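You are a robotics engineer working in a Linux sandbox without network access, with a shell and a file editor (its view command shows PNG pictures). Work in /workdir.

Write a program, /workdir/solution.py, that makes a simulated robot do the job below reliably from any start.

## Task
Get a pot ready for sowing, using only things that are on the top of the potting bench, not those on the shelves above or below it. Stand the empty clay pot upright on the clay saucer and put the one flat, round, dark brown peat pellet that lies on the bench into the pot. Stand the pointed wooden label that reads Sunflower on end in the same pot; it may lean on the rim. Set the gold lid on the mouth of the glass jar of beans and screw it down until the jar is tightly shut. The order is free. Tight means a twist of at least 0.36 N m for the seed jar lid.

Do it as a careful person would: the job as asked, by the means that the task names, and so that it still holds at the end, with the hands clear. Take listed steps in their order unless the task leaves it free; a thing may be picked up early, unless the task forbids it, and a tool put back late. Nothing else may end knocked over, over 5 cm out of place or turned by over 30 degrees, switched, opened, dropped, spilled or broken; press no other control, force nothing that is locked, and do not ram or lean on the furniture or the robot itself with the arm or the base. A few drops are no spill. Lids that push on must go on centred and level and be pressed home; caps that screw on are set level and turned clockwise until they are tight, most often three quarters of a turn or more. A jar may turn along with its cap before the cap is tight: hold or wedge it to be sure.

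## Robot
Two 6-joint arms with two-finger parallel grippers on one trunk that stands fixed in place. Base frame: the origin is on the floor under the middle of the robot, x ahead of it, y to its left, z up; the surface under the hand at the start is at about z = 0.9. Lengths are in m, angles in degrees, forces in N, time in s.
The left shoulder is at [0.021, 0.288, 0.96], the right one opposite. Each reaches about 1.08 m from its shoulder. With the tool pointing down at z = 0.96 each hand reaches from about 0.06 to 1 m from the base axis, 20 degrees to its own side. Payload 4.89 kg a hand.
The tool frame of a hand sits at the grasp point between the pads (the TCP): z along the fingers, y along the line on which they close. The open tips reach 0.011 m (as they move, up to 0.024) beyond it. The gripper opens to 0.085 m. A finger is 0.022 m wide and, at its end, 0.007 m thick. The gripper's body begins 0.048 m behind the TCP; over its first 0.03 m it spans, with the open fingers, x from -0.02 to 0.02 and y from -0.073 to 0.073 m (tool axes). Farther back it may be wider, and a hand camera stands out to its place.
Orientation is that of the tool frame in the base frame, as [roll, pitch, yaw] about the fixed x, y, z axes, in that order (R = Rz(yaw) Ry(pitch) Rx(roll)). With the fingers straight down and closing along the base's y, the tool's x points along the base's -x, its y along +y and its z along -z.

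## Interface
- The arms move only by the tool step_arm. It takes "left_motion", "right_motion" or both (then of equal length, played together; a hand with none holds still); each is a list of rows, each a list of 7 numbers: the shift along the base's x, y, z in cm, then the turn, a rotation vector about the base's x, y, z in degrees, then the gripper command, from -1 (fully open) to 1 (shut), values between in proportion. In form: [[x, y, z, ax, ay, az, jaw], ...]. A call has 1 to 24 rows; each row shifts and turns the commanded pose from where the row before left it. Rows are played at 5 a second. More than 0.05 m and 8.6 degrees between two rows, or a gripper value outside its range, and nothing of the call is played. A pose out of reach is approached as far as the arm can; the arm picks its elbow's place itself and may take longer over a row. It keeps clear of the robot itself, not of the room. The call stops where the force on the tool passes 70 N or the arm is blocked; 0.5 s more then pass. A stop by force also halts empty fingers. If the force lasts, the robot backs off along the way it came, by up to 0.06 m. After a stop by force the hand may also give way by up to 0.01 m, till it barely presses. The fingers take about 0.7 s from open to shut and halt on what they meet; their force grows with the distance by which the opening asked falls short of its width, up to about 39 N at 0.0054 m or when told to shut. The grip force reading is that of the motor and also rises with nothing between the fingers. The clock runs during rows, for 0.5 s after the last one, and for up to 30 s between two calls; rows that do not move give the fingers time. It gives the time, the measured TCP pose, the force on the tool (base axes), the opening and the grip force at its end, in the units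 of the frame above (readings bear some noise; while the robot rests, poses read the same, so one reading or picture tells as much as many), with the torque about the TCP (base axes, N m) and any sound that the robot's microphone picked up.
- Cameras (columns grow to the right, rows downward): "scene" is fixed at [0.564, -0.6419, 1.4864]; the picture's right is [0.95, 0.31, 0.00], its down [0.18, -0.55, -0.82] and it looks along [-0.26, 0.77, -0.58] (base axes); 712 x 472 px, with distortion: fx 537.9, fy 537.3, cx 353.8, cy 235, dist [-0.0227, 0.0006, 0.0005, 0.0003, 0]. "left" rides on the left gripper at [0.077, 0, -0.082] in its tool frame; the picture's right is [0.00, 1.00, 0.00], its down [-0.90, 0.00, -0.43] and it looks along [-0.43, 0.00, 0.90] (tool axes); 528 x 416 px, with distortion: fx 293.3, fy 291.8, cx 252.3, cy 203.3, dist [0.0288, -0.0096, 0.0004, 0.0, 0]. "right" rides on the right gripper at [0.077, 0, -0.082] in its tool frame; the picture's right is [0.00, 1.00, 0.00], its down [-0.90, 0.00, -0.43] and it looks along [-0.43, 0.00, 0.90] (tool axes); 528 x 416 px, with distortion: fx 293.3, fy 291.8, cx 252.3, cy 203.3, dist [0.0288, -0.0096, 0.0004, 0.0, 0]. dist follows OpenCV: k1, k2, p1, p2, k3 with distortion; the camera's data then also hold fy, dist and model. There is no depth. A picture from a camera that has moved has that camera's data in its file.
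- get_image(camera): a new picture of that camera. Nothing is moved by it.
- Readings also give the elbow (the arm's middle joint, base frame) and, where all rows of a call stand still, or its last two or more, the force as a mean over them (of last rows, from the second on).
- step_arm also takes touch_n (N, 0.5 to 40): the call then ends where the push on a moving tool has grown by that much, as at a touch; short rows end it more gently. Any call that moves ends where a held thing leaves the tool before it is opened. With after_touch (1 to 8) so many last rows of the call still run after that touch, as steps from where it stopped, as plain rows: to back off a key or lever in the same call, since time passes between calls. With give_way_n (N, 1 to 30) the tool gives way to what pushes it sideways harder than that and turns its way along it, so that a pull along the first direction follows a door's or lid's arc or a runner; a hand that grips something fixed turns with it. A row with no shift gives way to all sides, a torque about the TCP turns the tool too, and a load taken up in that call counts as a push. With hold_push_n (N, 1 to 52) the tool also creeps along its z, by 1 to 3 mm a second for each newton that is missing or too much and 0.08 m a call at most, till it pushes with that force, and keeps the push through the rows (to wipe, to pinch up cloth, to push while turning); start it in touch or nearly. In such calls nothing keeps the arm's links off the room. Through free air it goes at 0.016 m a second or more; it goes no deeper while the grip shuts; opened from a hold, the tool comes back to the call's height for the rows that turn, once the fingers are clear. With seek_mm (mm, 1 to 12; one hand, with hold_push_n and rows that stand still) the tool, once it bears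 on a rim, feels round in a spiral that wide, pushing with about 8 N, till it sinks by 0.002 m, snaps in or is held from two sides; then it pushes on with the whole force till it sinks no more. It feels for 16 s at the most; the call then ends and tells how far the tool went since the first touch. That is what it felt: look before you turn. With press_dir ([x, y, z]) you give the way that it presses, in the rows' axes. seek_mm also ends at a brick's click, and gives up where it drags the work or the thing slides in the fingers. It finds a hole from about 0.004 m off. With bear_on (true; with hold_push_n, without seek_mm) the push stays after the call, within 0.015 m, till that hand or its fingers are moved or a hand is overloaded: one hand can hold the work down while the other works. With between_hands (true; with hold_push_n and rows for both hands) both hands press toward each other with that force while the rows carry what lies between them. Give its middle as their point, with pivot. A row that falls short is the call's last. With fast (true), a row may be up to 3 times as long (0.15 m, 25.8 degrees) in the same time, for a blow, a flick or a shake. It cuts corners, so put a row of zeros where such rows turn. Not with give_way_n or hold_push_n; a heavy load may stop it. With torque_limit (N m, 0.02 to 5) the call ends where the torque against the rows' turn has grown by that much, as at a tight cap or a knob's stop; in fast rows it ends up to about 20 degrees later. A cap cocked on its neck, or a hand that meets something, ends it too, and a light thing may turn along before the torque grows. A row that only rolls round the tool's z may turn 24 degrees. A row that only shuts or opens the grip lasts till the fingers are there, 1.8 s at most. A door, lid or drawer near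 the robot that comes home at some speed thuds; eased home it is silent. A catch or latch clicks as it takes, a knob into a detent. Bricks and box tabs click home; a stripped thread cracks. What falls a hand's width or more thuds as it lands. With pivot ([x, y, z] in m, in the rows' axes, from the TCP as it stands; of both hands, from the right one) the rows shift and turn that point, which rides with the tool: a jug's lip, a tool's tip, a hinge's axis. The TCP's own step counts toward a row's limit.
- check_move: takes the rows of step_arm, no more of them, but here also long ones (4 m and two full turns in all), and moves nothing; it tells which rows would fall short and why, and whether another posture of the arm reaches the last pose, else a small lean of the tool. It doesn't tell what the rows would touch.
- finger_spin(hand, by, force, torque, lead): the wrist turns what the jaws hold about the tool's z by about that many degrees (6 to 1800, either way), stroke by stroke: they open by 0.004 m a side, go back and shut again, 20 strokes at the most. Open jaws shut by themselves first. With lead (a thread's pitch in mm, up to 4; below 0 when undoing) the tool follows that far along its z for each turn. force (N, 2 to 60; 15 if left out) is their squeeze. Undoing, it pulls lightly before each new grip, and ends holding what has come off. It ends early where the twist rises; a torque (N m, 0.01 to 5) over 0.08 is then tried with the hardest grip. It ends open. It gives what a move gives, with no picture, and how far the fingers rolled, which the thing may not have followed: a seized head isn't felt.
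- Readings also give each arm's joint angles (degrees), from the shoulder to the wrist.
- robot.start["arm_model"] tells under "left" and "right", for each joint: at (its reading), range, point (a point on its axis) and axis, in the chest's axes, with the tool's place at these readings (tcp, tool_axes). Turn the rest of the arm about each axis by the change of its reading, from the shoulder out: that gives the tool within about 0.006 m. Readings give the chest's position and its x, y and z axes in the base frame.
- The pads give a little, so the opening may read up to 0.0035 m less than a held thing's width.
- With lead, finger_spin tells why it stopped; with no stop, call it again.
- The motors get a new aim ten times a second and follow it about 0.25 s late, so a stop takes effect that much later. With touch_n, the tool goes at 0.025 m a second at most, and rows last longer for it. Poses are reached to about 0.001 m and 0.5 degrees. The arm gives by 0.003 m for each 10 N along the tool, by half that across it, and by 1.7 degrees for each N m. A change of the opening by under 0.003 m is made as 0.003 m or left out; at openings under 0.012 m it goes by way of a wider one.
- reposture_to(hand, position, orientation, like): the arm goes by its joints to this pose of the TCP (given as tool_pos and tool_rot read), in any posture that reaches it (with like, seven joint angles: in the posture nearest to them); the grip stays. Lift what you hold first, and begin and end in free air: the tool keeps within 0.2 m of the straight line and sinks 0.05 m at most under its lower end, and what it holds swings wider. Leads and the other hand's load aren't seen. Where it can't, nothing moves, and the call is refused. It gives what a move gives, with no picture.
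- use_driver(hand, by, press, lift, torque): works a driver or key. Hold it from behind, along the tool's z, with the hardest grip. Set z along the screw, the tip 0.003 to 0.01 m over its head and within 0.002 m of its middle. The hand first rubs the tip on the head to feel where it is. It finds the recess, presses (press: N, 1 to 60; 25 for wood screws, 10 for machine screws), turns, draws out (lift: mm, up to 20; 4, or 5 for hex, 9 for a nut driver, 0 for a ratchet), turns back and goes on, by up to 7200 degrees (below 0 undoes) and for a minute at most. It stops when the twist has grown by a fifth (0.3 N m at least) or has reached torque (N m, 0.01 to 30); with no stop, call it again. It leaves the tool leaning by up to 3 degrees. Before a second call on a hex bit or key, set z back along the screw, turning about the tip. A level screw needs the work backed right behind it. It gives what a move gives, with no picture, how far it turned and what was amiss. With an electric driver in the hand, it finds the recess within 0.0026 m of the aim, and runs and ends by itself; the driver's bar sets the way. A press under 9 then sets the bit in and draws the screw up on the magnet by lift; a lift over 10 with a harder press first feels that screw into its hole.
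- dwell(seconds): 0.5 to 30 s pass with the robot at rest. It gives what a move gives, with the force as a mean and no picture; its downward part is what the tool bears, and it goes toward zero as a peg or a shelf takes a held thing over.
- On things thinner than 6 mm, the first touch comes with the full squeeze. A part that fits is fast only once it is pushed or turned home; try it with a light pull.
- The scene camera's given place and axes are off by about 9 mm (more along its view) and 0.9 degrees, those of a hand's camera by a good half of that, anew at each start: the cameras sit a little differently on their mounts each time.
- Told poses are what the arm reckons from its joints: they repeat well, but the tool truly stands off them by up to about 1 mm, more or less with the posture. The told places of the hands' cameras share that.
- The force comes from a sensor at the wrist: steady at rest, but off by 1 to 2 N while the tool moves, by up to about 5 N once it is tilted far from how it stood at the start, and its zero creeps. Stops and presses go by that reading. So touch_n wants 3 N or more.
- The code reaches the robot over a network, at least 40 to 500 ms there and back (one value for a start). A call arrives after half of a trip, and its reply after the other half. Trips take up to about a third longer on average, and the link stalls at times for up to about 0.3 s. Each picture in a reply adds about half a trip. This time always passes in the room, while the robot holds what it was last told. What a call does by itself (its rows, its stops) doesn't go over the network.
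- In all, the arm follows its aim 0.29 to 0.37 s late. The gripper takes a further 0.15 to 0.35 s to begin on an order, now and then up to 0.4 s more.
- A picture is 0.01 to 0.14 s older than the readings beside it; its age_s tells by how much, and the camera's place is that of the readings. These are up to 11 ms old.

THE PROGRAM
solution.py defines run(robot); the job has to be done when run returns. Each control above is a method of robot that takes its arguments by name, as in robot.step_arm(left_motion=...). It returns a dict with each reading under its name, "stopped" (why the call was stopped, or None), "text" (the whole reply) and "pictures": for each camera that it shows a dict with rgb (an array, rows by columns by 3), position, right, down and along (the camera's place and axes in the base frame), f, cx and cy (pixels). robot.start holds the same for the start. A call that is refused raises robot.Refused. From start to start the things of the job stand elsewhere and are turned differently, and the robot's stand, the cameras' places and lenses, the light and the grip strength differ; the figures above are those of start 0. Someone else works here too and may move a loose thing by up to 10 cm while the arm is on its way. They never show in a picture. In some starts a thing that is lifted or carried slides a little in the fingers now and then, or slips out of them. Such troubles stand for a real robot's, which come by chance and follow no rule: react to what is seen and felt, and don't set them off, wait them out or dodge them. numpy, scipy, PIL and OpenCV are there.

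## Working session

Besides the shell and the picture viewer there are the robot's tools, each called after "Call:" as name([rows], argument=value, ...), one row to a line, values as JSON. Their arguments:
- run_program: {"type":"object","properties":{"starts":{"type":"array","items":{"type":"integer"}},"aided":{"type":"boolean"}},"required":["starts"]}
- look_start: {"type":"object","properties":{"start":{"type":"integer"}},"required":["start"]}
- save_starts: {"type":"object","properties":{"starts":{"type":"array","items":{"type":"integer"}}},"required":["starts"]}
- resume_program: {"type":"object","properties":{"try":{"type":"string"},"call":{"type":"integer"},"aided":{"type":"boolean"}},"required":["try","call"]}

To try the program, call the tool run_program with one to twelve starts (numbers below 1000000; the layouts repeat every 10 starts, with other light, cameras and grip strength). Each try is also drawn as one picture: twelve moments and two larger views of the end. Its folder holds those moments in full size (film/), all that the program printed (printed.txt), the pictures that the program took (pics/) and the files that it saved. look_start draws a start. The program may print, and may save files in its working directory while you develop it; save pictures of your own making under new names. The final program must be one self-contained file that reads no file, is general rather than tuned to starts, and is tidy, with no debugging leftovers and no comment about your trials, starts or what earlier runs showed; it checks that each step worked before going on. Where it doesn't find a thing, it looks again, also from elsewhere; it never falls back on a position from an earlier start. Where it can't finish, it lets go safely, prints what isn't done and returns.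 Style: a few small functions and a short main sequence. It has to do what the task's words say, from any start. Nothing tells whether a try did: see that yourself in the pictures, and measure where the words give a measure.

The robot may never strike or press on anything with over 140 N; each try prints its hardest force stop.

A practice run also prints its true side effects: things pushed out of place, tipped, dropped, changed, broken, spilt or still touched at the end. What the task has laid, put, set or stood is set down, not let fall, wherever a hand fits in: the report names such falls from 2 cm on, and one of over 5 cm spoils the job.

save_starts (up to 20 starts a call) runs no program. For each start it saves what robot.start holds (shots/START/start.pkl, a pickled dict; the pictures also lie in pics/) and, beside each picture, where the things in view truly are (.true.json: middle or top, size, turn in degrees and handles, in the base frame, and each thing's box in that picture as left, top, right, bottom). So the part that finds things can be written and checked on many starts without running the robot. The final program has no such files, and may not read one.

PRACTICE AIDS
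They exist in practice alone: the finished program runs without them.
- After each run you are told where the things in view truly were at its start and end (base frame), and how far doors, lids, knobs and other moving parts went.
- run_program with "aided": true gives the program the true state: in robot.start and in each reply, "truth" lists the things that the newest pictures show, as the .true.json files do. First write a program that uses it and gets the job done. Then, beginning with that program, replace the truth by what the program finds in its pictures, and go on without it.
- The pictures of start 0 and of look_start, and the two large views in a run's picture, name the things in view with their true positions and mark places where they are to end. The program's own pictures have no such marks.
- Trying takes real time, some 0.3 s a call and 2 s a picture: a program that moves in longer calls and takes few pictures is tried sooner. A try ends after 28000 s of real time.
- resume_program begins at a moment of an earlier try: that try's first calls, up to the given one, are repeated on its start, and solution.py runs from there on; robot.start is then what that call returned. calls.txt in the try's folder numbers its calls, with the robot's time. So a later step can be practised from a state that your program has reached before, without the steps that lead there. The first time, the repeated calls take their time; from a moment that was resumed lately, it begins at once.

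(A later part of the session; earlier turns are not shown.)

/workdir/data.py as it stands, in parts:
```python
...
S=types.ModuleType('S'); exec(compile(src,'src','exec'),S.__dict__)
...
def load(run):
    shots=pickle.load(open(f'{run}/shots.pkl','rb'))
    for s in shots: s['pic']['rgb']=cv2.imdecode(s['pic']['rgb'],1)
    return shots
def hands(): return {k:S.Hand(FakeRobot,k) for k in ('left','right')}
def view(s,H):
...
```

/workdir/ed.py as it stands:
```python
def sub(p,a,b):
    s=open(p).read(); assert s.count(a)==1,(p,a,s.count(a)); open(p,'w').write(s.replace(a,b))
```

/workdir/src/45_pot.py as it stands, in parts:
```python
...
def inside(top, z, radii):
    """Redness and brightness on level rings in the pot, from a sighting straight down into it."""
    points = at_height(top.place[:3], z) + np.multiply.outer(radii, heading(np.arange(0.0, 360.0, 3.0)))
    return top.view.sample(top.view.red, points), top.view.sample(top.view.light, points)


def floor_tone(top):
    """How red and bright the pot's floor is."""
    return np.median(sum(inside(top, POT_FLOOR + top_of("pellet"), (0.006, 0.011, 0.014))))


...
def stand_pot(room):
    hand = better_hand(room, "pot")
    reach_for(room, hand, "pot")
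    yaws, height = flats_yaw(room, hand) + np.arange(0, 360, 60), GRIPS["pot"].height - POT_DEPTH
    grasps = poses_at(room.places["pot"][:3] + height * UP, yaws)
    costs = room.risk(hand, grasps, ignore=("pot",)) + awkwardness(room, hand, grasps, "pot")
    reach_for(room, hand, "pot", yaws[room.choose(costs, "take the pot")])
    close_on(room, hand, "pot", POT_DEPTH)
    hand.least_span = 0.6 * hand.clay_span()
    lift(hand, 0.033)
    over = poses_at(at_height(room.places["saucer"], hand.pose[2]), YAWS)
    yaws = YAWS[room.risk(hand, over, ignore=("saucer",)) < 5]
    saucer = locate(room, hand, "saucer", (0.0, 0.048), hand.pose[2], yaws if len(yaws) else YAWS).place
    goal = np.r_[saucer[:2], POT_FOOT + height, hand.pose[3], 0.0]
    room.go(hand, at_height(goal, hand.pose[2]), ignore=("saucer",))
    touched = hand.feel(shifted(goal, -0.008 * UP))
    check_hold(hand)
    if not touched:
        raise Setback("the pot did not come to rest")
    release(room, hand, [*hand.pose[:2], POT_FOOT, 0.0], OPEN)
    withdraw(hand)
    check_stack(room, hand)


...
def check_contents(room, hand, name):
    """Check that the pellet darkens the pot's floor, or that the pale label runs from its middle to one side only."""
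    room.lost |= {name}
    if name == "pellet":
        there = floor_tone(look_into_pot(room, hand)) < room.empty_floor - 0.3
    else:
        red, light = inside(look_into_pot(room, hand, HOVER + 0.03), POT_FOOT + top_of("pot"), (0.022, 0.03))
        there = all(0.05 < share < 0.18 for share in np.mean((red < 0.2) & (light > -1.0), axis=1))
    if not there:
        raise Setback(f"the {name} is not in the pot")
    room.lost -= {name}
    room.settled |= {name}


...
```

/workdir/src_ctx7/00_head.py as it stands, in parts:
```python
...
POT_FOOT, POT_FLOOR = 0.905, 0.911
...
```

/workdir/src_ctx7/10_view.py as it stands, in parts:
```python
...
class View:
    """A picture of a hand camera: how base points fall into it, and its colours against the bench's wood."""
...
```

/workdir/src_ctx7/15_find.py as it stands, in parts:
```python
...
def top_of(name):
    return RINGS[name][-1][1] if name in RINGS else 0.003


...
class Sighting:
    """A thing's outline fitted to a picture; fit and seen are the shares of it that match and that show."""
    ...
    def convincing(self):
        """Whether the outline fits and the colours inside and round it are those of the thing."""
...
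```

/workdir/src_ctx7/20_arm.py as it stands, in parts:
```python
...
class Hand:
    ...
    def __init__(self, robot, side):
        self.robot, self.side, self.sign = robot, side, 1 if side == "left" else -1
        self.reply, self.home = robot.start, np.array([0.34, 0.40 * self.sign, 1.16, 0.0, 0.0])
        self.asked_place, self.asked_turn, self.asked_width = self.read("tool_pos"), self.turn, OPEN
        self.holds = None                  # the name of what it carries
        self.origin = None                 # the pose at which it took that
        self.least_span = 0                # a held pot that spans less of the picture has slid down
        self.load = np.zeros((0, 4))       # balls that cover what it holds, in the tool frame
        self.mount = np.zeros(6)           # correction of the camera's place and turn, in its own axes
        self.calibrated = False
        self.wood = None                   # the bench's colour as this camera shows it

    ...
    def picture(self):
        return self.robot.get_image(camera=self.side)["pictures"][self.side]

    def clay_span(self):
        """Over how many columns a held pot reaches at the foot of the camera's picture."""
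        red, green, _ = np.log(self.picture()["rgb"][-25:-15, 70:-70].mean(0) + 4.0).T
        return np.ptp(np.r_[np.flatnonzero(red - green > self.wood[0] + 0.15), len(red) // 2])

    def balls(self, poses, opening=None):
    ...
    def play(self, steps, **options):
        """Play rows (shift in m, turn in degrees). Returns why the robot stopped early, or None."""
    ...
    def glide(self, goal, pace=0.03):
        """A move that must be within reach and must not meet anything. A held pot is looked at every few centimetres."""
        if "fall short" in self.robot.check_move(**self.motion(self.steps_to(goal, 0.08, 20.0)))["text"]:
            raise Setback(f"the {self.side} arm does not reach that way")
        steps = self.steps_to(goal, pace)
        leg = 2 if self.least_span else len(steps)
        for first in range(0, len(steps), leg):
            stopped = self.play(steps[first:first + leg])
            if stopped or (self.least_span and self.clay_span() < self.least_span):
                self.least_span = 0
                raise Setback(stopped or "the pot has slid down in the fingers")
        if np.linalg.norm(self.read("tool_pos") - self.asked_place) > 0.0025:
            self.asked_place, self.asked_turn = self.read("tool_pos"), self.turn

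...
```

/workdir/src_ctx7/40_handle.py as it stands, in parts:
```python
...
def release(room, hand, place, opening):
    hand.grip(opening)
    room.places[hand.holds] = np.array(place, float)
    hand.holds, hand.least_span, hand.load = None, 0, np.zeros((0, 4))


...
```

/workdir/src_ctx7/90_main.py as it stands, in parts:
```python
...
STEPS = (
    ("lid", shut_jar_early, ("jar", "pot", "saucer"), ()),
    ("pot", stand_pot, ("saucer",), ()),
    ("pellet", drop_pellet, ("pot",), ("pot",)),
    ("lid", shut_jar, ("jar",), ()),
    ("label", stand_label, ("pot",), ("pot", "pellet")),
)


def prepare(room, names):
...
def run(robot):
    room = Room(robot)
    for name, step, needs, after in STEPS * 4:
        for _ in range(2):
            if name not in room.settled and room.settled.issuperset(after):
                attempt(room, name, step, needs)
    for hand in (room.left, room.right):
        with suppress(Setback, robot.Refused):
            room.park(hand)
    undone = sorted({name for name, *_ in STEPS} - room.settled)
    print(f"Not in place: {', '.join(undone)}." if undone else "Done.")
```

```bash
cd /workdir && cat > t50.py <<'E'
from data import *
import json
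out=[]
for f in sorted(glob.glob('runs/*/shots.pkl')):
    run=f[:-10]
    if int(run.split('/')[1][:3])<15: continue
    try: shots=load(run)
    except Exception as e: continue
    H=hands()
    for i,s in enumerate(shots):
        T=s['truth']
        if 'pot' not in T or 'mount' not in s: continue
        h=H[s['side']]
        if h.wood is None:
            try: view(s,H)
            except Exception: continue
        pot=T['pot']
        eye=np.array(s['pic']['position'])
        if abs(pot[2]-0.905)>0.003 or np.hypot(eye[0]-pot[0],eye[1]-pot[1])>0.008 or abs(s['pos'][2]-1.022)>0.004: continue
        v=view(s,H); top=S.Sighting(v,'pot',[pot[0],pot[1],0.905,0])
        if not top.convincing(): continue
        red,light=S.inside(top,S.POT_FLOOR+0.009,(0.003,0.006,0.009,0.012,0.015))
        out.append(dict(run=run,i=i,side=s['side'],red=red,light=light,tag=s['tag'],T=T,places=s['places'],w=s['width']))
pickle.dump(out,open('floor.pkl','wb')); print(len(out))
E
timeout 570 python3 t50.py
```

```text
368
```

```bash
cd /workdir && cat > t51.py <<'E'
from data import *
import json
D=pickle.load(open('floor.pkl','rb'))
np.set_printoptions(precision=2,suppress=True,linewidth=200)
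def mets(red,light):
    red,light=red[1:],light[1:]
    return np.array([np.median(red+light),np.median(red),np.percentile(red,10),np.percentile(red,15),np.percentile(red,25),np.median(light),np.percentile(red+light,15)])
rows={'empty':[], 'full':[]}
first={}
for d in D:
    pl=d['places']; T=d['T']
    inpot=lambda n: n in pl and pl[n][2]>0.905
    tin=lambda n: n in T and np.hypot(T[n][0]-T['pot'][0],T[n][1]-T['pot'][1])<0.03
    if inpot('label') or tin('label'): continue
    m=mets(d['red'],d['light'])
    if d['run'] not in first:
        if inpot('pellet'): continue
        first[d['run']]=m; rows.setdefault('abs_empty',[]).append((m,d)); continue
    k='full' if inpot('pellet') else 'empty'
    rows[k].append((m-first[d['run']],d)); 
    if k=='full': rows.setdefault('abs_full',[]).append((m,d))
print('cols: med(sum) med(red) p10 p15 p25 med(light) p15(sum)')
for k,v in rows.items():
    M=np.array([m for m,_ in v]); print(k,len(M)); print(np.percentile(M,[0,2,10,50,90,98,100],axis=0))
for m,d in sorted(rows['full'],key=lambda r:-r[0][3])[:6]: print('full',d['run'],d['i'],d['side'],m)
for m,d in sorted(rows['empty'],key=lambda r:r[0][3])[:6]: print('empty',d['run'],d['i'],d['side'],m)
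# start 115
from scipy.spatial.transform import Rotation
H=hands(); h=H['right']
def pv(n):
    p=json.load(open(f'runs/036_start115/pics/{n}.json')); p={k:(np.array(v) if isinstance(v,list) else v) for k,v in p.items()}; p['rgb']=cv2.imread(f'runs/036_start115/pics/{n}.png')[...,::-1]
    return S.View(p,h,[])
pv('022_right')
for f in sorted(glob.glob('runs/036_start115/pics/*right.json'),key=lambda f:int(f.split('/')[-1].split('_')[0])):
    n=f.split('/')[-1][:-5]; p=json.load(open(f))
    if np.hypot(p['position'][0]-0.592,p['position'][1]+0.042)<0.008 and p['position'][2]<1.125:
        v=pv(n); top=S.Sighting(v,'pot',[0.592,-0.042,0.905,0]); print(n,mets(*S.inside(top,S.POT_FLOOR+0.009,(0.003,0.006,0.009,0.012,0.015))))
E
python3 t51.py
```

```text
cols: med(sum) med(red) p10 p15 p25 med(light) p15(sum)
empty 79
[[-0.25 -0.1  -0.09 -0.09 -0.09 -0.17 -0.24]
 [-0.14 -0.09 -0.07 -0.07 -0.08 -0.14 -0.14]
 [-0.04 -0.04 -0.03 -0.04 -0.04 -0.06 -0.04]
 [-0.01 -0.   -0.   -0.   -0.   -0.01 -0.02]
 [ 0.02  0.03  0.02  0.02  0.03  0.07  0.02]
 [ 0.08  0.05  0.04  0.04  0.03  0.1   0.09]
 [ 0.1   0.05  0.05  0.04  0.04  0.15  0.1 ]]
full 211
[[-1.31 -0.51 -0.51 -0.53 -0.53 -0.91 -1.39]
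 [-1.22 -0.48 -0.49 -0.51 -0.5  -0.88 -1.29]
 [-0.89 -0.42 -0.47 -0.48 -0.47 -0.67 -1.04]
 [-0.74 -0.28 -0.41 -0.42 -0.39 -0.51 -0.85]
 [-0.66 -0.18 -0.32 -0.32 -0.28 -0.33 -0.75]
 [-0.   -0.08 -0.04 -0.04 -0.06 -0.01  0.01]
 [ 0.1   0.02  0.01  0.02  0.02  0.19  0.12]]
abs_empty 78
[[-1.2   0.56  0.39  0.4   0.42 -2.04 -1.25]
 [-1.17  0.6   0.43  0.45  0.47 -2.01 -1.23]
 [-1.09  0.65  0.54  0.57  0.59 -1.91 -1.17]
 [-1.04  0.75  0.64  0.67  0.7  -1.8  -1.1 ]
 [-0.97  0.82  0.7   0.73  0.77 -1.65 -1.03]
 [-0.82  0.86  0.74  0.77  0.81 -1.43 -0.99]
 [-0.79  0.91  0.78  0.79  0.84 -1.39 -0.96]]
abs_full 211
[[-2.47  0.14  0.06  0.07  0.08 -2.82 -2.6 ]
 [-2.37  0.15  0.07  0.08  0.09 -2.78 -2.5 ]
 [-1.95  0.35  0.15  0.17  0.21 -2.49 -2.17]
 [-1.79  0.48  0.23  0.25  0.32 -2.33 -1.95]
 [-1.68  0.58  0.3   0.33  0.4  -2.1  -1.84]
 [-1.07  0.69  0.55  0.57  0.63 -1.56 -1.12]
 [-0.8   0.83  0.76  0.77  0.8  -1.42 -1.  ]]
full runs/022_start44 31 right [ 0.02  0.02  0.01  0.02  0.02 -0.02  0.01]
full runs/019_start36 27 right [-0.01  0.01  0.   -0.    0.01 -0.01  0.  ]
full runs/024_start54 73 right [ 0.02 -0.03 -0.02 -0.02 -0.02  0.06  0.03]
full runs/024_start52 31 right [ 0.1  -0.08 -0.03 -0.02 -0.06  0.19  0.12]
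full runs/016_start27 27 right [-0.   -0.04 -0.03 -0.04 -0.04  0.04  0.01]
full runs/024_start55 44 right [-0.   -0.1  -0.04 -0.07 -0.08  0.1   0.01]
empty runs/024_start59 39 right [-0.25 -0.08 -0.09 -0.09 -0.09 -0.17 -0.24]
empty runs/022_start41 43 left [-0.15 -0.07 -0.07 -0.07 -0.09 -0.07 -0.15]
empty runs/024_start55 51 right [-0.03 -0.1  -0.04 -0.07 -0.07  0.07 -0.01]
empty runs/018_start28 27 right [ 0.   -0.09 -0.06 -0.05 -0.07  0.09 -0.01]
empty runs/022_start49 44 right [ 0.01 -0.05 -0.04 -0.05 -0.05  0.07 -0.01]
empty runs/027_start62 45 right [ 0.1  -0.06 -0.06 -0.05 -0.05  0.15  0.08]
170_right [-1.01  0.76  0.63  0.66  0.71 -1.77 -1.09]
196_right [-1.02  0.73  0.62  0.65  0.69 -1.76 -1.09]
211_right [-1.29  0.5   0.03  0.05  0.1  -1.94 -1.55]
415_right [-1.28  0.5   0.05  0.07  0.09 -1.86 -1.51]
514_right [-1.24  0.52  0.05  0.08  0.13 -1.91 -1.56]
612_right [-1.23  0.53  0.04  0.05  0.12 -1.92 -1.55]
710_right [-1.29  0.51  0.05  0.06  0.1  -1.91 -1.58]
808_right [-1.29  0.48  0.03  0.04  0.09 -1.87 -1.48]
905_right [-1.3   0.5   0.03  0.04  0.1  -1.99 -1.58]
```

```bash
cd /workdir && cat >> t51.py <<'E'
print()
for m,d in sorted(rows['full'],key=lambda r:-r[0][3])[6:22]: print('full',d['run'],d['i'],d['side'],m)
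E
python3 t51.py | tail -16
```

```text
full runs/022_start41 55 left [-0.57 -0.11 -0.26 -0.23 -0.17 -0.5  -0.61]
full runs/024_start56 39 right [-0.89 -0.28 -0.26 -0.26 -0.27 -0.6  -0.94]
full runs/022_start41 53 left [-1.02 -0.21 -0.26 -0.26 -0.25 -0.81 -1.07]
full runs/028_start68 52 right [-0.81 -0.18 -0.28 -0.27 -0.24 -0.64 -0.88]
full runs/035_start108 62 right [-0.86 -0.21 -0.27 -0.27 -0.24 -0.67 -0.94]
full runs/028_start68 45 right [-0.83 -0.18 -0.29 -0.27 -0.24 -0.68 -0.9 ]
full runs/035_start108 47 right [-0.8  -0.2  -0.28 -0.28 -0.26 -0.6  -0.87]
full runs/016_start29 37 right [-0.89 -0.21 -0.3  -0.28 -0.27 -0.69 -1.04]
full runs/035_start108 54 right [-0.79 -0.21 -0.28 -0.29 -0.26 -0.6  -0.88]
full runs/027_start66 53 right [-0.86 -0.36 -0.29 -0.29 -0.31 -0.49 -0.99]
full runs/028_start71 59 right [-0.83 -0.26 -0.32 -0.31 -0.3  -0.61 -0.9 ]
full runs/016_start29 28 right [-0.82 -0.22 -0.33 -0.31 -0.29 -0.59 -0.88]
full runs/018_start21 29 right [-1.01 -0.21 -0.34 -0.31 -0.25 -0.84 -1.12]
full runs/027_start66 90 right [-0.62 -0.41 -0.31 -0.31 -0.33 -0.21 -0.75]
full runs/024_start41 33 right [-0.73 -0.12 -0.36 -0.32 -0.24 -0.65 -0.81]
full runs/027_start66 46 right [-0.61 -0.41 -0.31 -0.32 -0.33 -0.19 -0.76]
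```

```bash
cd /workdir && sed -e 's/return np.array(\[np.median(red+light).*/return np.array([np.median(red+light)]+[np.percentile(red+k*light,15) for k in (0,0.15,0.25,0.35,0.5)])/' t51.py > t52.py && python3 t52.py | grep -v abs_ | sed -n '2,9p;32,200p'
```

```text
empty 79
[[-0.25 -0.09 -0.11 -0.13 -0.14 -0.16]
 [-0.14 -0.07 -0.07 -0.07 -0.08 -0.1 ]
 [-0.04 -0.04 -0.04 -0.03 -0.03 -0.03]
 [-0.01 -0.   -0.   -0.   -0.01 -0.01]
 [ 0.02  0.02  0.02  0.01  0.01  0.01]
 [ 0.08  0.04  0.03  0.03  0.03  0.03]
 [ 0.1   0.04  0.04  0.03  0.03  0.04]]
full runs/022_start44 31 right [0.02 0.02 0.02 0.02 0.01 0.02]
full runs/019_start36 27 right [-0.01 -0.    0.01  0.01  0.   -0.  ]
full runs/024_start52 31 right [ 0.1  -0.02 -0.    0.    0.01  0.02]
full runs/024_start54 73 right [ 0.02 -0.02 -0.02 -0.01 -0.01 -0.  ]
full runs/016_start27 27 right [-0.   -0.04 -0.03 -0.02 -0.02 -0.02]
full runs/024_start55 44 right [-0.   -0.07 -0.05 -0.05 -0.05 -0.05]
empty runs/024_start59 39 right [-0.25 -0.09 -0.11 -0.13 -0.14 -0.16]
empty runs/022_start41 43 left [-0.15 -0.07 -0.08 -0.09 -0.1  -0.11]
empty runs/024_start55 51 right [-0.03 -0.07 -0.06 -0.06 -0.06 -0.07]
empty runs/024_start54 80 right [-0.14 -0.01 -0.04 -0.05 -0.06 -0.08]
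empty runs/018_start28 27 right [ 0.   -0.05 -0.05 -0.04 -0.04 -0.03]
empty runs/020_start39 38 right [-0.03 -0.05 -0.04 -0.04 -0.04 -0.04]
170_right [-1.01  0.66  0.42  0.26  0.09 -0.16]
196_right [-1.02  0.65  0.41  0.25  0.08 -0.18]
211_right [-1.29  0.05 -0.1  -0.21 -0.34 -0.56]
415_right [-1.28  0.07 -0.09 -0.2  -0.32 -0.54]
514_right [-1.24  0.08 -0.09 -0.19 -0.3  -0.52]
612_right [-1.23  0.05 -0.09 -0.2  -0.3  -0.52]
710_right [-1.29  0.06 -0.09 -0.2  -0.32 -0.55]
808_right [-1.29  0.04 -0.09 -0.2  -0.32 -0.55]
905_right [-1.3   0.04 -0.11 -0.21 -0.32 -0.53]

full runs/022_start41 55 left [-0.57 -0.23 -0.27 -0.29 -0.31 -0.36]
full runs/028_start68 52 right [-0.81 -0.27 -0.34 -0.38 -0.43 -0.51]
full runs/024_start41 33 right [-0.73 -0.32 -0.36 -0.38 -0.41 -0.47]
full runs/035_start108 47 right [-0.8  -0.28 -0.34 -0.39 -0.43 -0.52]
full runs/028_start68 45 right [-0.83 -0.27 -0.35 -0.39 -0.44 -0.53]
full runs/035_start108 62 right [-0.86 -0.27 -0.34 -0.39 -0.45 -0.56]
full runs/035_start108 54 right [-0.79 -0.29 -0.35 -0.4  -0.44 -0.53]
full runs/016_start21 29 right [-0.82 -0.32 -0.37 -0.4  -0.43 -0.49]
full runs/024_start41 40 right [-0.74 -0.37 -0.39 -0.4  -0.42 -0.47]
full runs/018_start21 28 right [-0.81 -0.33 -0.37 -0.4  -0.43 -0.48]
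full runs/016_start21 37 right [-0.74 -0.34 -0.38 -0.41 -0.42 -0.47]
full runs/016_start29 37 right [-0.89 -0.28 -0.35 -0.41 -0.48 -0.61]
full runs/021_start37 51 right [-0.81 -0.35 -0.39 -0.41 -0.44 -0.5 ]
full runs/024_start56 32 right [-0.58 -0.33 -0.37 -0.41 -0.45 -0.5 ]
full runs/027_start66 46 right [-0.61 -0.32 -0.37 -0.41 -0.46 -0.51]
full runs/016_start29 28 right [-0.82 -0.31 -0.37 -0.42 -0.46 -0.54]
```

```bash
cd /workdir && python3 - <<'E'
from ed import sub
sub('src/45_pot.py', '''    """How red and bright the pot's floor is."""
    return np.median(sum(inside(top, POT_FLOOR + top_of("pellet"), (0.006, 0.011, 0.014))))
''', '''    """How red and bright the dullest part of the pot's floor is; a pellet on its edge covers only a strip of it."""
    red, light = inside(top, POT_FLOOR + top_of("pellet"), (0.006, 0.009, 0.012, 0.015))
    return np.percentile(red + light / 3, 15)
''')
sub('src/45_pot.py', 'room.empty_floor - 0.3', 'room.empty_floor - 0.22')
sub('src/90_main.py', '''    ("label", stand_label, ("pot",), ("pot", "pellet")),
)
''', '''    ("label", stand_label, ("pot",), ("pot", "pellet")),
)
WITHOUT_PELLET = ("label", stand_label, ("pot",), ("pot",))
''')
sub('src/90_main.py', 'in STEPS * 4:', 'in (*STEPS * 4, WITHOUT_PELLET):')
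E
ls runs/036_start117/pics | grep png | sort -n | tr '\n' ' '
```

```text
000_left.png 000_right.png 000_scene.png 005_left.png 009_left.png 013_left.png 016_left.png 022_right.png 026_right.png 030_right.png 033_right.png 044_left.png 048_left.png 051_left.png 055_left.png 063_left.png 067_left.png 070_left.png 085_right.png 089_right.png 092_right.png 096_right.png 101_right.png 104_right.png 108_right.png 112_right.png 115_right.png 131_right.png 134_right.png 141_right.png 144_right.png 147_right.png 149_right.png 152_right.png 154_right.png 156_right.png 171_left.png 174_left.png 178_left.png 181_left.png 187_right.png 190_right.png 201_right.png 204_right.png 211_right.png 214_right.png 217_right.png 219_right.png 222_right.png 224_right.png 243_left.png 246_left.png 256_left.png 259_left.png 263_left.png 270_left.png 354_left.png 357_left.png 360_left.png 363_left.png 369_right.png 372_right.png 391_right.png 394_right.png 400_right.png 403_right.png 405_right.png 407_right.png 410_right.png 413_right.png 415_right.png 417_right.png 419_right.png 420_right.png 423_right.png 425_right.png 427_right.png 429_right.png 430_right.png 433_right.png 435_right.png 443_right.png 450_right.png 453_right.png 456_right.png 471_right.png 486_right.png 490_right.png 507_right.png 511_right.png 550_right.png 
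```

View /workdir/runs/036_start117/film.png

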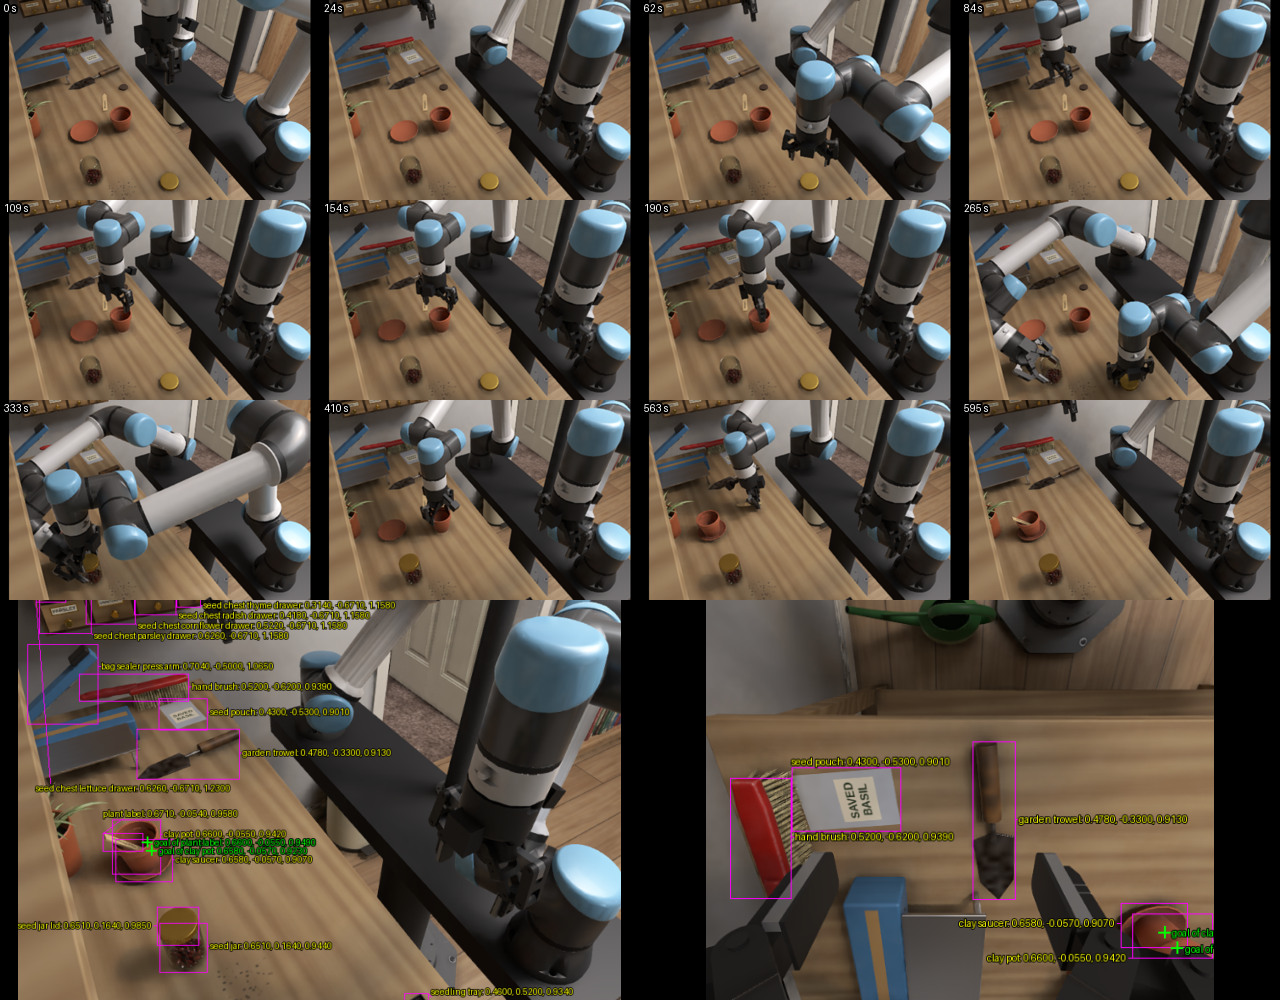

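```bash
cd /workdir && cat > t53.py <<'E'
import cv2,numpy as np,sys,json
r=f'runs/{sys.argv[1]}/pics/'; t=[]
for n in sys.argv[2].split(','):
    import glob
    f=glob.glob(r+f'{int(n):03d}_*.png')[0]
    a=cv2.resize(cv2.imread(f),(316,249),interpolation=cv2.INTER_AREA); p=json.load(open(f[:-3]+'json'))['position']
    cv2.putText(a,f"{n} {np.round(p,3)}",(4,14),0,0.45,(0,255,255),1); t.append(a)
while len(t)%4: t.append(t[0]*0)
cv2.imwrite('view/a.png',np.vstack([np.hstack(t[i:i+4]) for i in range(0,len(t),4)]))
E
python3 t53.py 036_start117 115,131,134,141,144,147,149,152,154,156,187,190,211,214,217,219,222,224,391,394
```

```text
(no output)
```

View /workdir/view/a.png

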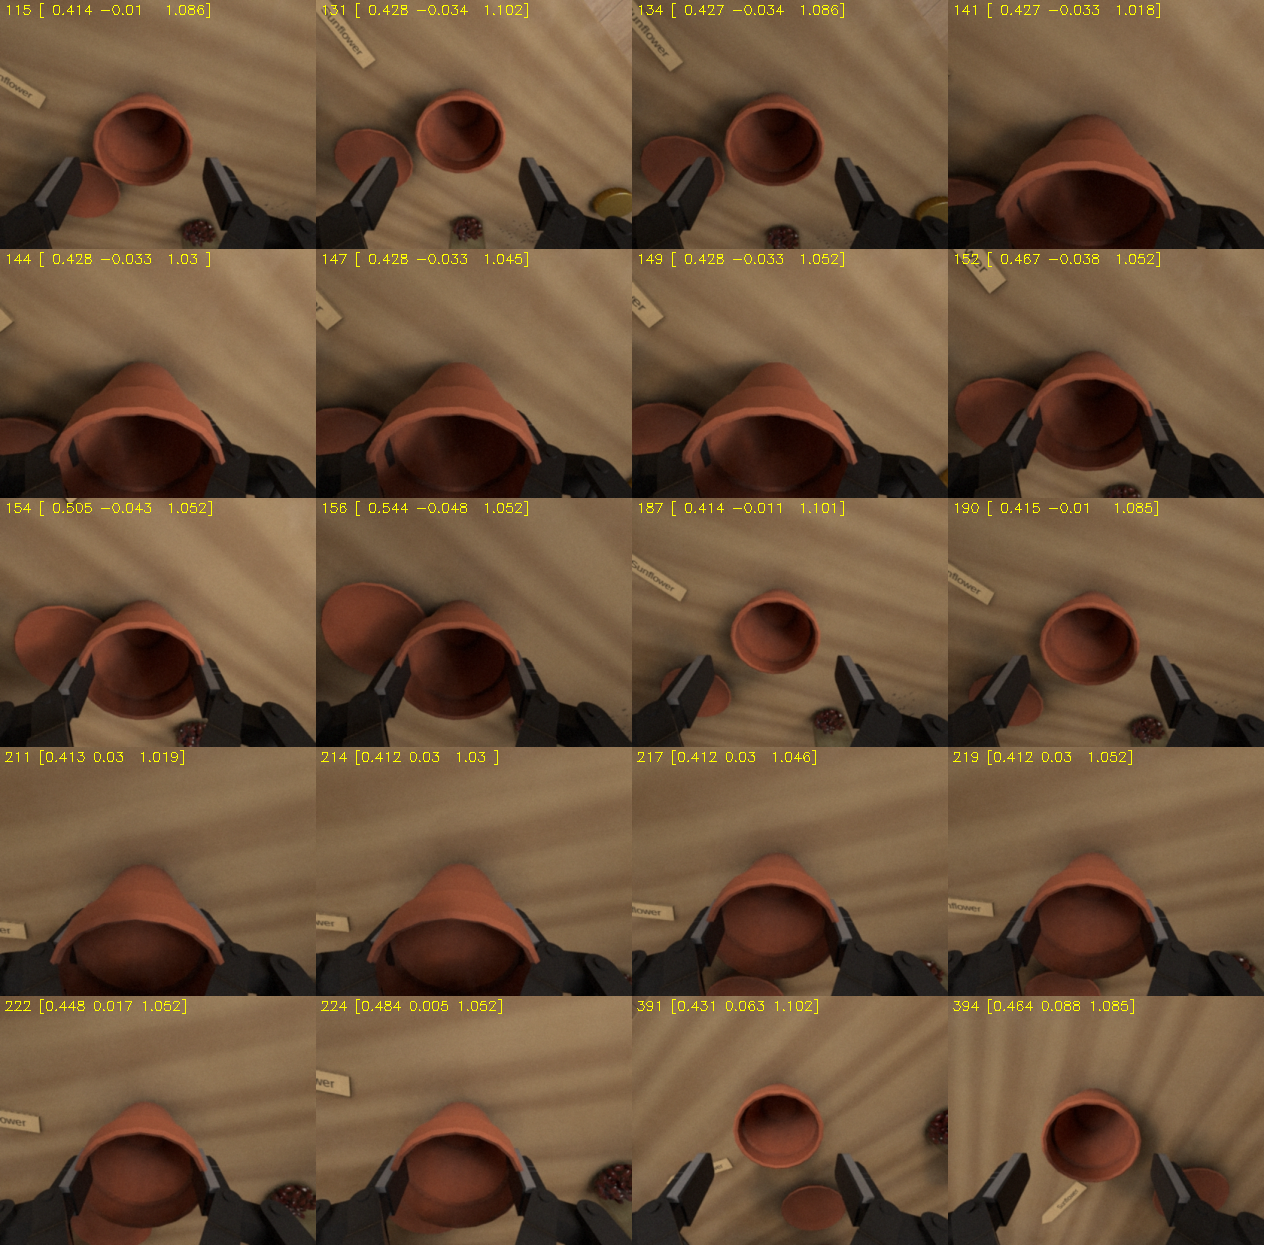

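```bash
cd /workdir && cat > t54.py <<'E'
from data import *
import json
H=hands(); h=H['right']
def pic(run,n):
    f=glob.glob(f'runs/{run}/pics/{n:03d}_*.png')[0]
    p=json.load(open(f[:-3]+'json')); p={k:(np.array(v) if isinstance(v,list) else v) for k,v in p.items()}; p['rgb']=cv2.imread(f)[...,::-1]; return p
run='036_start117'
S.View(pic(run,22),h,[]); print(h.wood)
t=[]
for n in (141,144,149,152,154,156,211,214,217,219,222,224):
    p=pic(run,n); h.picture=lambda: p
    print(n,h.clay_span())
    L=np.log(cv2.GaussianBlur(p['rgb'].astype(np.float32),(0,0),1.5)+4); m=(L[...,0]-L[...,1]>h.wood[0]+0.15)
    im=p['rgb'].copy(); im[m]=(im[m]*0.5+[0,128,0]).astype(np.uint8); im[-25,70:-70]=255; im[-15,70:-70]=255
    im=cv2.resize(im[150:],(396,200)); cv2.putText(im,str(n),(4,14),0,0.5,(255,255,0),1); t.append(im)
cv2.imwrite('view/a.png',np.vstack([np.hstack(t[i:i+3]) for i in range(0,len(t),3)])[...,::-1])
E
python3 t54.py
```

```text
[0.22330752 0.3091125 ]
141 253
144 244
149 242
152 180
154 220
156 147
211 247
214 244
217 151
219 151
222 151
224 147
```

View /workdir/view/a.png

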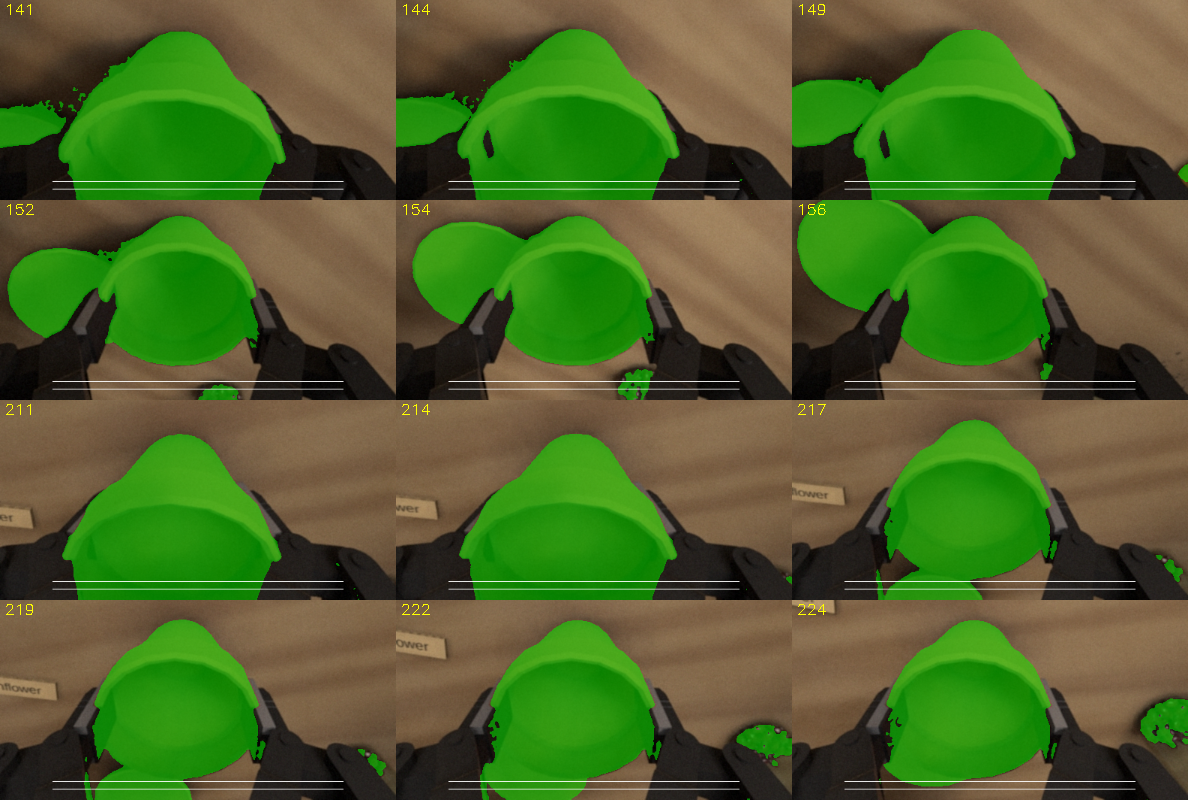

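```bash
cd /workdir && cat > t55.py <<'E'
from data import *
out=[]
for f in sorted(glob.glob('runs/*/shots.pkl')):
    run=f[:-10]
    if int(run.split('/')[1][:3])<19: continue
    try: shots=pickle.load(open(f,'rb'))
    except Exception as e: continue
    H=hands(); seq=None
    for i,s in enumerate(shots):
        h=H[s['side']]
        held=len(s.get('load',[]))==2
        if h.wood is None or held: s['pic']['rgb']=cv2.imdecode(s['pic']['rgb'],1)
        if h.wood is None: view(s,H)
        if not held: seq=None; continue
        if seq is None: seq=[]; out.append((run,seq))
        T=s['truth'].get('pot')
        seq.append(dict(i=i,rgb=s['pic']['rgb'][280:].copy(),wood=h.wood,z=s['pos'][2],foot=None if T is None else T[2],tilt=None if T is None else T[4],w=s['width']))
pickle.dump(out,open('carry.pkl','wb')); print(len(out),sum(len(s) for _,s in out))
E
timeout 570 python3 t55.py
cat > t56.py <<'E'
from data import *
import json
D=pickle.load(open('carry.pkl','rb'))
np.set_printoptions(precision=2,suppress=True,linewidth=200)
def mask(rgb,wood):
    red,green,_=np.moveaxis(np.log(cv2.blur(rgb,(5,5))+4.0),-1,0)
    return red-green>wood[0]+0.15
R=(130,100,80,60,40)
def shares(m,ref): return np.array([m[-r:,70:-70][ref[-r:,70:-70]].mean() for r in R])
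rows=[]
for run,seq in D:
    if seq[0]['foot'] is None or len(seq)<2: continue
    ref=mask(seq[0]['rgb'],seq[0]['wood']); d0=seq[0]['z']-seq[0]['foot']
    for s in seq[1:]:
        rows.append((1000*(s['z']-s['foot']-d0),shares(mask(s['rgb'],s['wood']),ref),run,s['i'],s['tilt'],s['w']))
for lo,hi in ((-99,-2),(-2,2),(2,5),(5,8),(8,12),(12,16),(16,22),(22,99)):
    M=np.array([r[1] for r in rows if lo<=r[0]<hi])
    if len(M): print(lo,hi,len(M),'min',M.min(0),'med',np.median(M,0),'max',M.max(0))
for r in sorted([r for r in rows if r[0]<8],key=lambda r:r[1][2])[:8]: print(r)
for r in sorted([r for r in rows if r[0]>=8],key=lambda r:-r[1][2])[:12]: print(r)
wood=[0.2233,0.309]
g=lambda n: mask(cv2.imread(f'runs/036_start117/pics/{n:03d}_right.png')[...,::-1][280:],wood)
for a,bs in ((141,(144,149,152,154,156)),(211,(214,217,219,222,224))):
    for b in bs: print(b,shares(g(b),g(a)))
E
python3 t56.py
```

```text
73 1017
-2 2 335 min [0.83 0.8  0.72 0.    nan] med [ 1.  1.  1.  1. nan] max [ 1.  1.  1.  1. nan]
2 5 591 min [0.93 0.92 0.9  0.88 0.83] med [0.97 0.96 0.95 0.95 0.96] max [0.99 0.98 0.98 0.98 0.99]
5 8 3 min [0.94 0.94 0.93 0.93 0.93] med [0.95 0.94 0.93 0.93 0.93] max [0.95 0.94 0.93 0.93 0.93]
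8 12 11 min [0.85 0.81 0.79 0.79 0.78] med [0.86 0.82 0.8  0.79 0.78] max [0.86 0.83 0.8  0.81 0.81]
12 16 3 min [0.85 0.82 0.79 0.78 0.78] med [0.86 0.83 0.8  0.79 0.78] max [0.86 0.83 0.8  0.79 0.78]
22 99 1 min [0.52 0.47 0.45 0.47 0.47] med [0.52 0.47 0.45 0.47 0.47] max [0.52 0.47 0.45 0.47 0.47]
(np.float64(0.500000000000056), array([0.83, 0.8 , 0.72, 0.  ,  nan]), 'runs/022_start41', 27, 0, 0.0693)
(np.float64(0.8000000000000229), array([0.83, 0.8 , 0.72, 0.  ,  nan]), 'runs/022_start41', 28, 0, 0.0693)
(np.float64(2.3999999999999577), array([0.93, 0.92, 0.9 , 0.88, 0.83]), 'runs/035_start55', 46, 0, 0.0734)
(np.float64(2.3999999999999577), array([0.93, 0.92, 0.9 , 0.88, 0.83]), 'runs/035_start55', 47, 0, 0.0734)
(np.float64(-0.6000000000000449), array([0.88, 0.9 , 0.9 , 0.  , 0.  ]), 'runs/019_start38', 24, 0, 0.0692)
(np.float64(2.0000000000000018), array([0.94, 0.92, 0.9 , 0.89, 0.84]), 'runs/035_start55', 45, 0, 0.0734)
(np.float64(1.4999999999999458), array([0.94, 0.93, 0.91, 0.9 , 0.85]), 'runs/035_start55', 44, 0, 0.0734)
(np.float64(1.4999999999999458), array([0.95, 0.93, 0.92, 0.9 , 0.86]), 'runs/035_start55', 43, 0, 0.0734)
(np.float64(11.89999999999991), array([0.86, 0.82, 0.8 , 0.81, 0.81]), 'runs/028_start74', 28, 0, 0.0688)
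(np.float64(12.00000000000001), array([0.86, 0.83, 0.8 , 0.79, 0.78]), 'runs/028_start74', 37, 0, 0.0688)
(np.float64(11.499999999999954), array([0.86, 0.82, 0.8 , 0.8 , 0.8 ]), 'runs/028_start74', 27, 0, 0.0688)
(np.float64(11.299999999999976), array([0.86, 0.82, 0.8 , 0.8 , 0.8 ]), 'runs/028_start74', 31, 0, 0.0688)
(np.float64(12.00000000000001), array([0.86, 0.83, 0.8 , 0.79, 0.78]), 'runs/028_start74', 38, 0, 0.0688)
(np.float64(11.399999999999967), array([0.86, 0.82, 0.8 , 0.8 , 0.8 ]), 'runs/028_start74', 29, 0, 0.0688)
(np.float64(11.89999999999991), array([0.86, 0.82, 0.8 , 0.79, 0.78]), 'runs/028_start74', 39, 0, 0.0688)
(np.float64(11.299999999999976), array([0.86, 0.83, 0.8 , 0.79, 0.78]), 'runs/028_start74', 35, 0, 0.0688)
(np.float64(11.89999999999991), array([0.86, 0.82, 0.8 , 0.79, 0.78]), 'runs/028_start74', 36, 0, 0.0688)
(np.float64(11.199999999999989), array([0.86, 0.82, 0.79, 0.79, 0.78]), 'runs/028_start74', 40, 0, 0.0688)
(np.float64(11.799999999999923), array([0.85, 0.82, 0.79, 0.79, 0.78]), 'runs/028_start74', 32, 0, 0.0688)
(np.float64(12.00000000000001), array([0.85, 0.82, 0.79, 0.78, 0.78]), 'runs/028_start74', 34, 0, 0.0688)
144 [0.96 0.95 0.95 0.95 0.96]
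149 [0.97 0.96 0.95 0.95 0.96]
152 [0.43 0.33 0.23 0.13 0.08]
154 [0.42 0.33 0.24 0.15 0.11]
156 [0.39 0.3  0.2  0.09 0.01]
214 [0.99 0.99 0.99 0.98 0.99]
217 [0.69 0.63 0.58 0.52 0.49]
219 [0.7  0.65 0.6  0.54 0.53]
222 [0.72 0.67 0.64 0.59 0.54]
224 [0.62 0.55 0.49 0.39 0.23]/workdir/t56.py:9: RuntimeWarning: Mean of empty slice.
  def shares(m,ref): return np.array([m[-r:,70:-70][ref[-r:,70:-70]].mean() for r in R])
numpy/_core/_methods.py:144: RuntimeWarning: invalid value encountered in scalar divide
  ret = ret.dtype.type(ret / rcount)
```

```bash
cd /workdir && python3 - <<'E'
from ed import sub
sub('src/20_arm.py', '''        self.least_span = 0                # a held pot that spans less of the picture has slid down
''', '''        self.cover = None                  # the pixels that a held pot covered when it was taken
''')
sub('src/20_arm.py', '''    def clay_span(self):
        """Over how many columns a held pot reaches at the foot of the camera's picture."""
        red, green, _ = np.log(self.picture()["rgb"][-25:-15, 70:-70].mean(0) + 4.0).T
        return np.ptp(np.r_[np.flatnonzero(red - green > self.wood[0] + 0.15), len(red) // 2])
''', '''    def clay(self):
        """Where the foot of the camera's picture shows clay."""
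        logs = np.log(cv2.blur(self.picture()["rgb"], (5, 5))[-80:, 70:-70] + 4.0)
        return logs[..., 0] - logs[..., 1] > self.wood[0] + 0.15
''')
sub('src/20_arm.py', '''A held pot is looked at every few centimetres."""''', '''A held pot is looked at after each row."""''')
sub('src/20_arm.py', '''        leg = 2 if self.least_span else len(steps)
        for first in range(0, len(steps), leg):
            stopped = self.play(steps[first:first + leg])
            if stopped or (self.least_span and self.clay_span() < self.least_span):
                self.least_span = 0
''', '''        for leg in [steps] if self.cover is None else steps[:, None]:
            stopped = self.play(leg)
            if stopped or (self.cover is not None and self.clay()[self.cover].mean() < 0.75):
                self.cover = None
''')
sub('src/40_handle.py', 'hand.holds, hand.least_span, hand.load = None, 0, np.zeros((0, 4))', 'hand.holds, hand.cover, hand.load = None, None, np.zeros((0, 4))')
sub('src/45_pot.py', 'hand.least_span = 0.6 * hand.clay_span()', 'hand.cover = hand.clay()')
E
grep -n "least_span\|clay_span" src/*; ./build.sh exp/debug.py
```

```text
1358 solution.py
```

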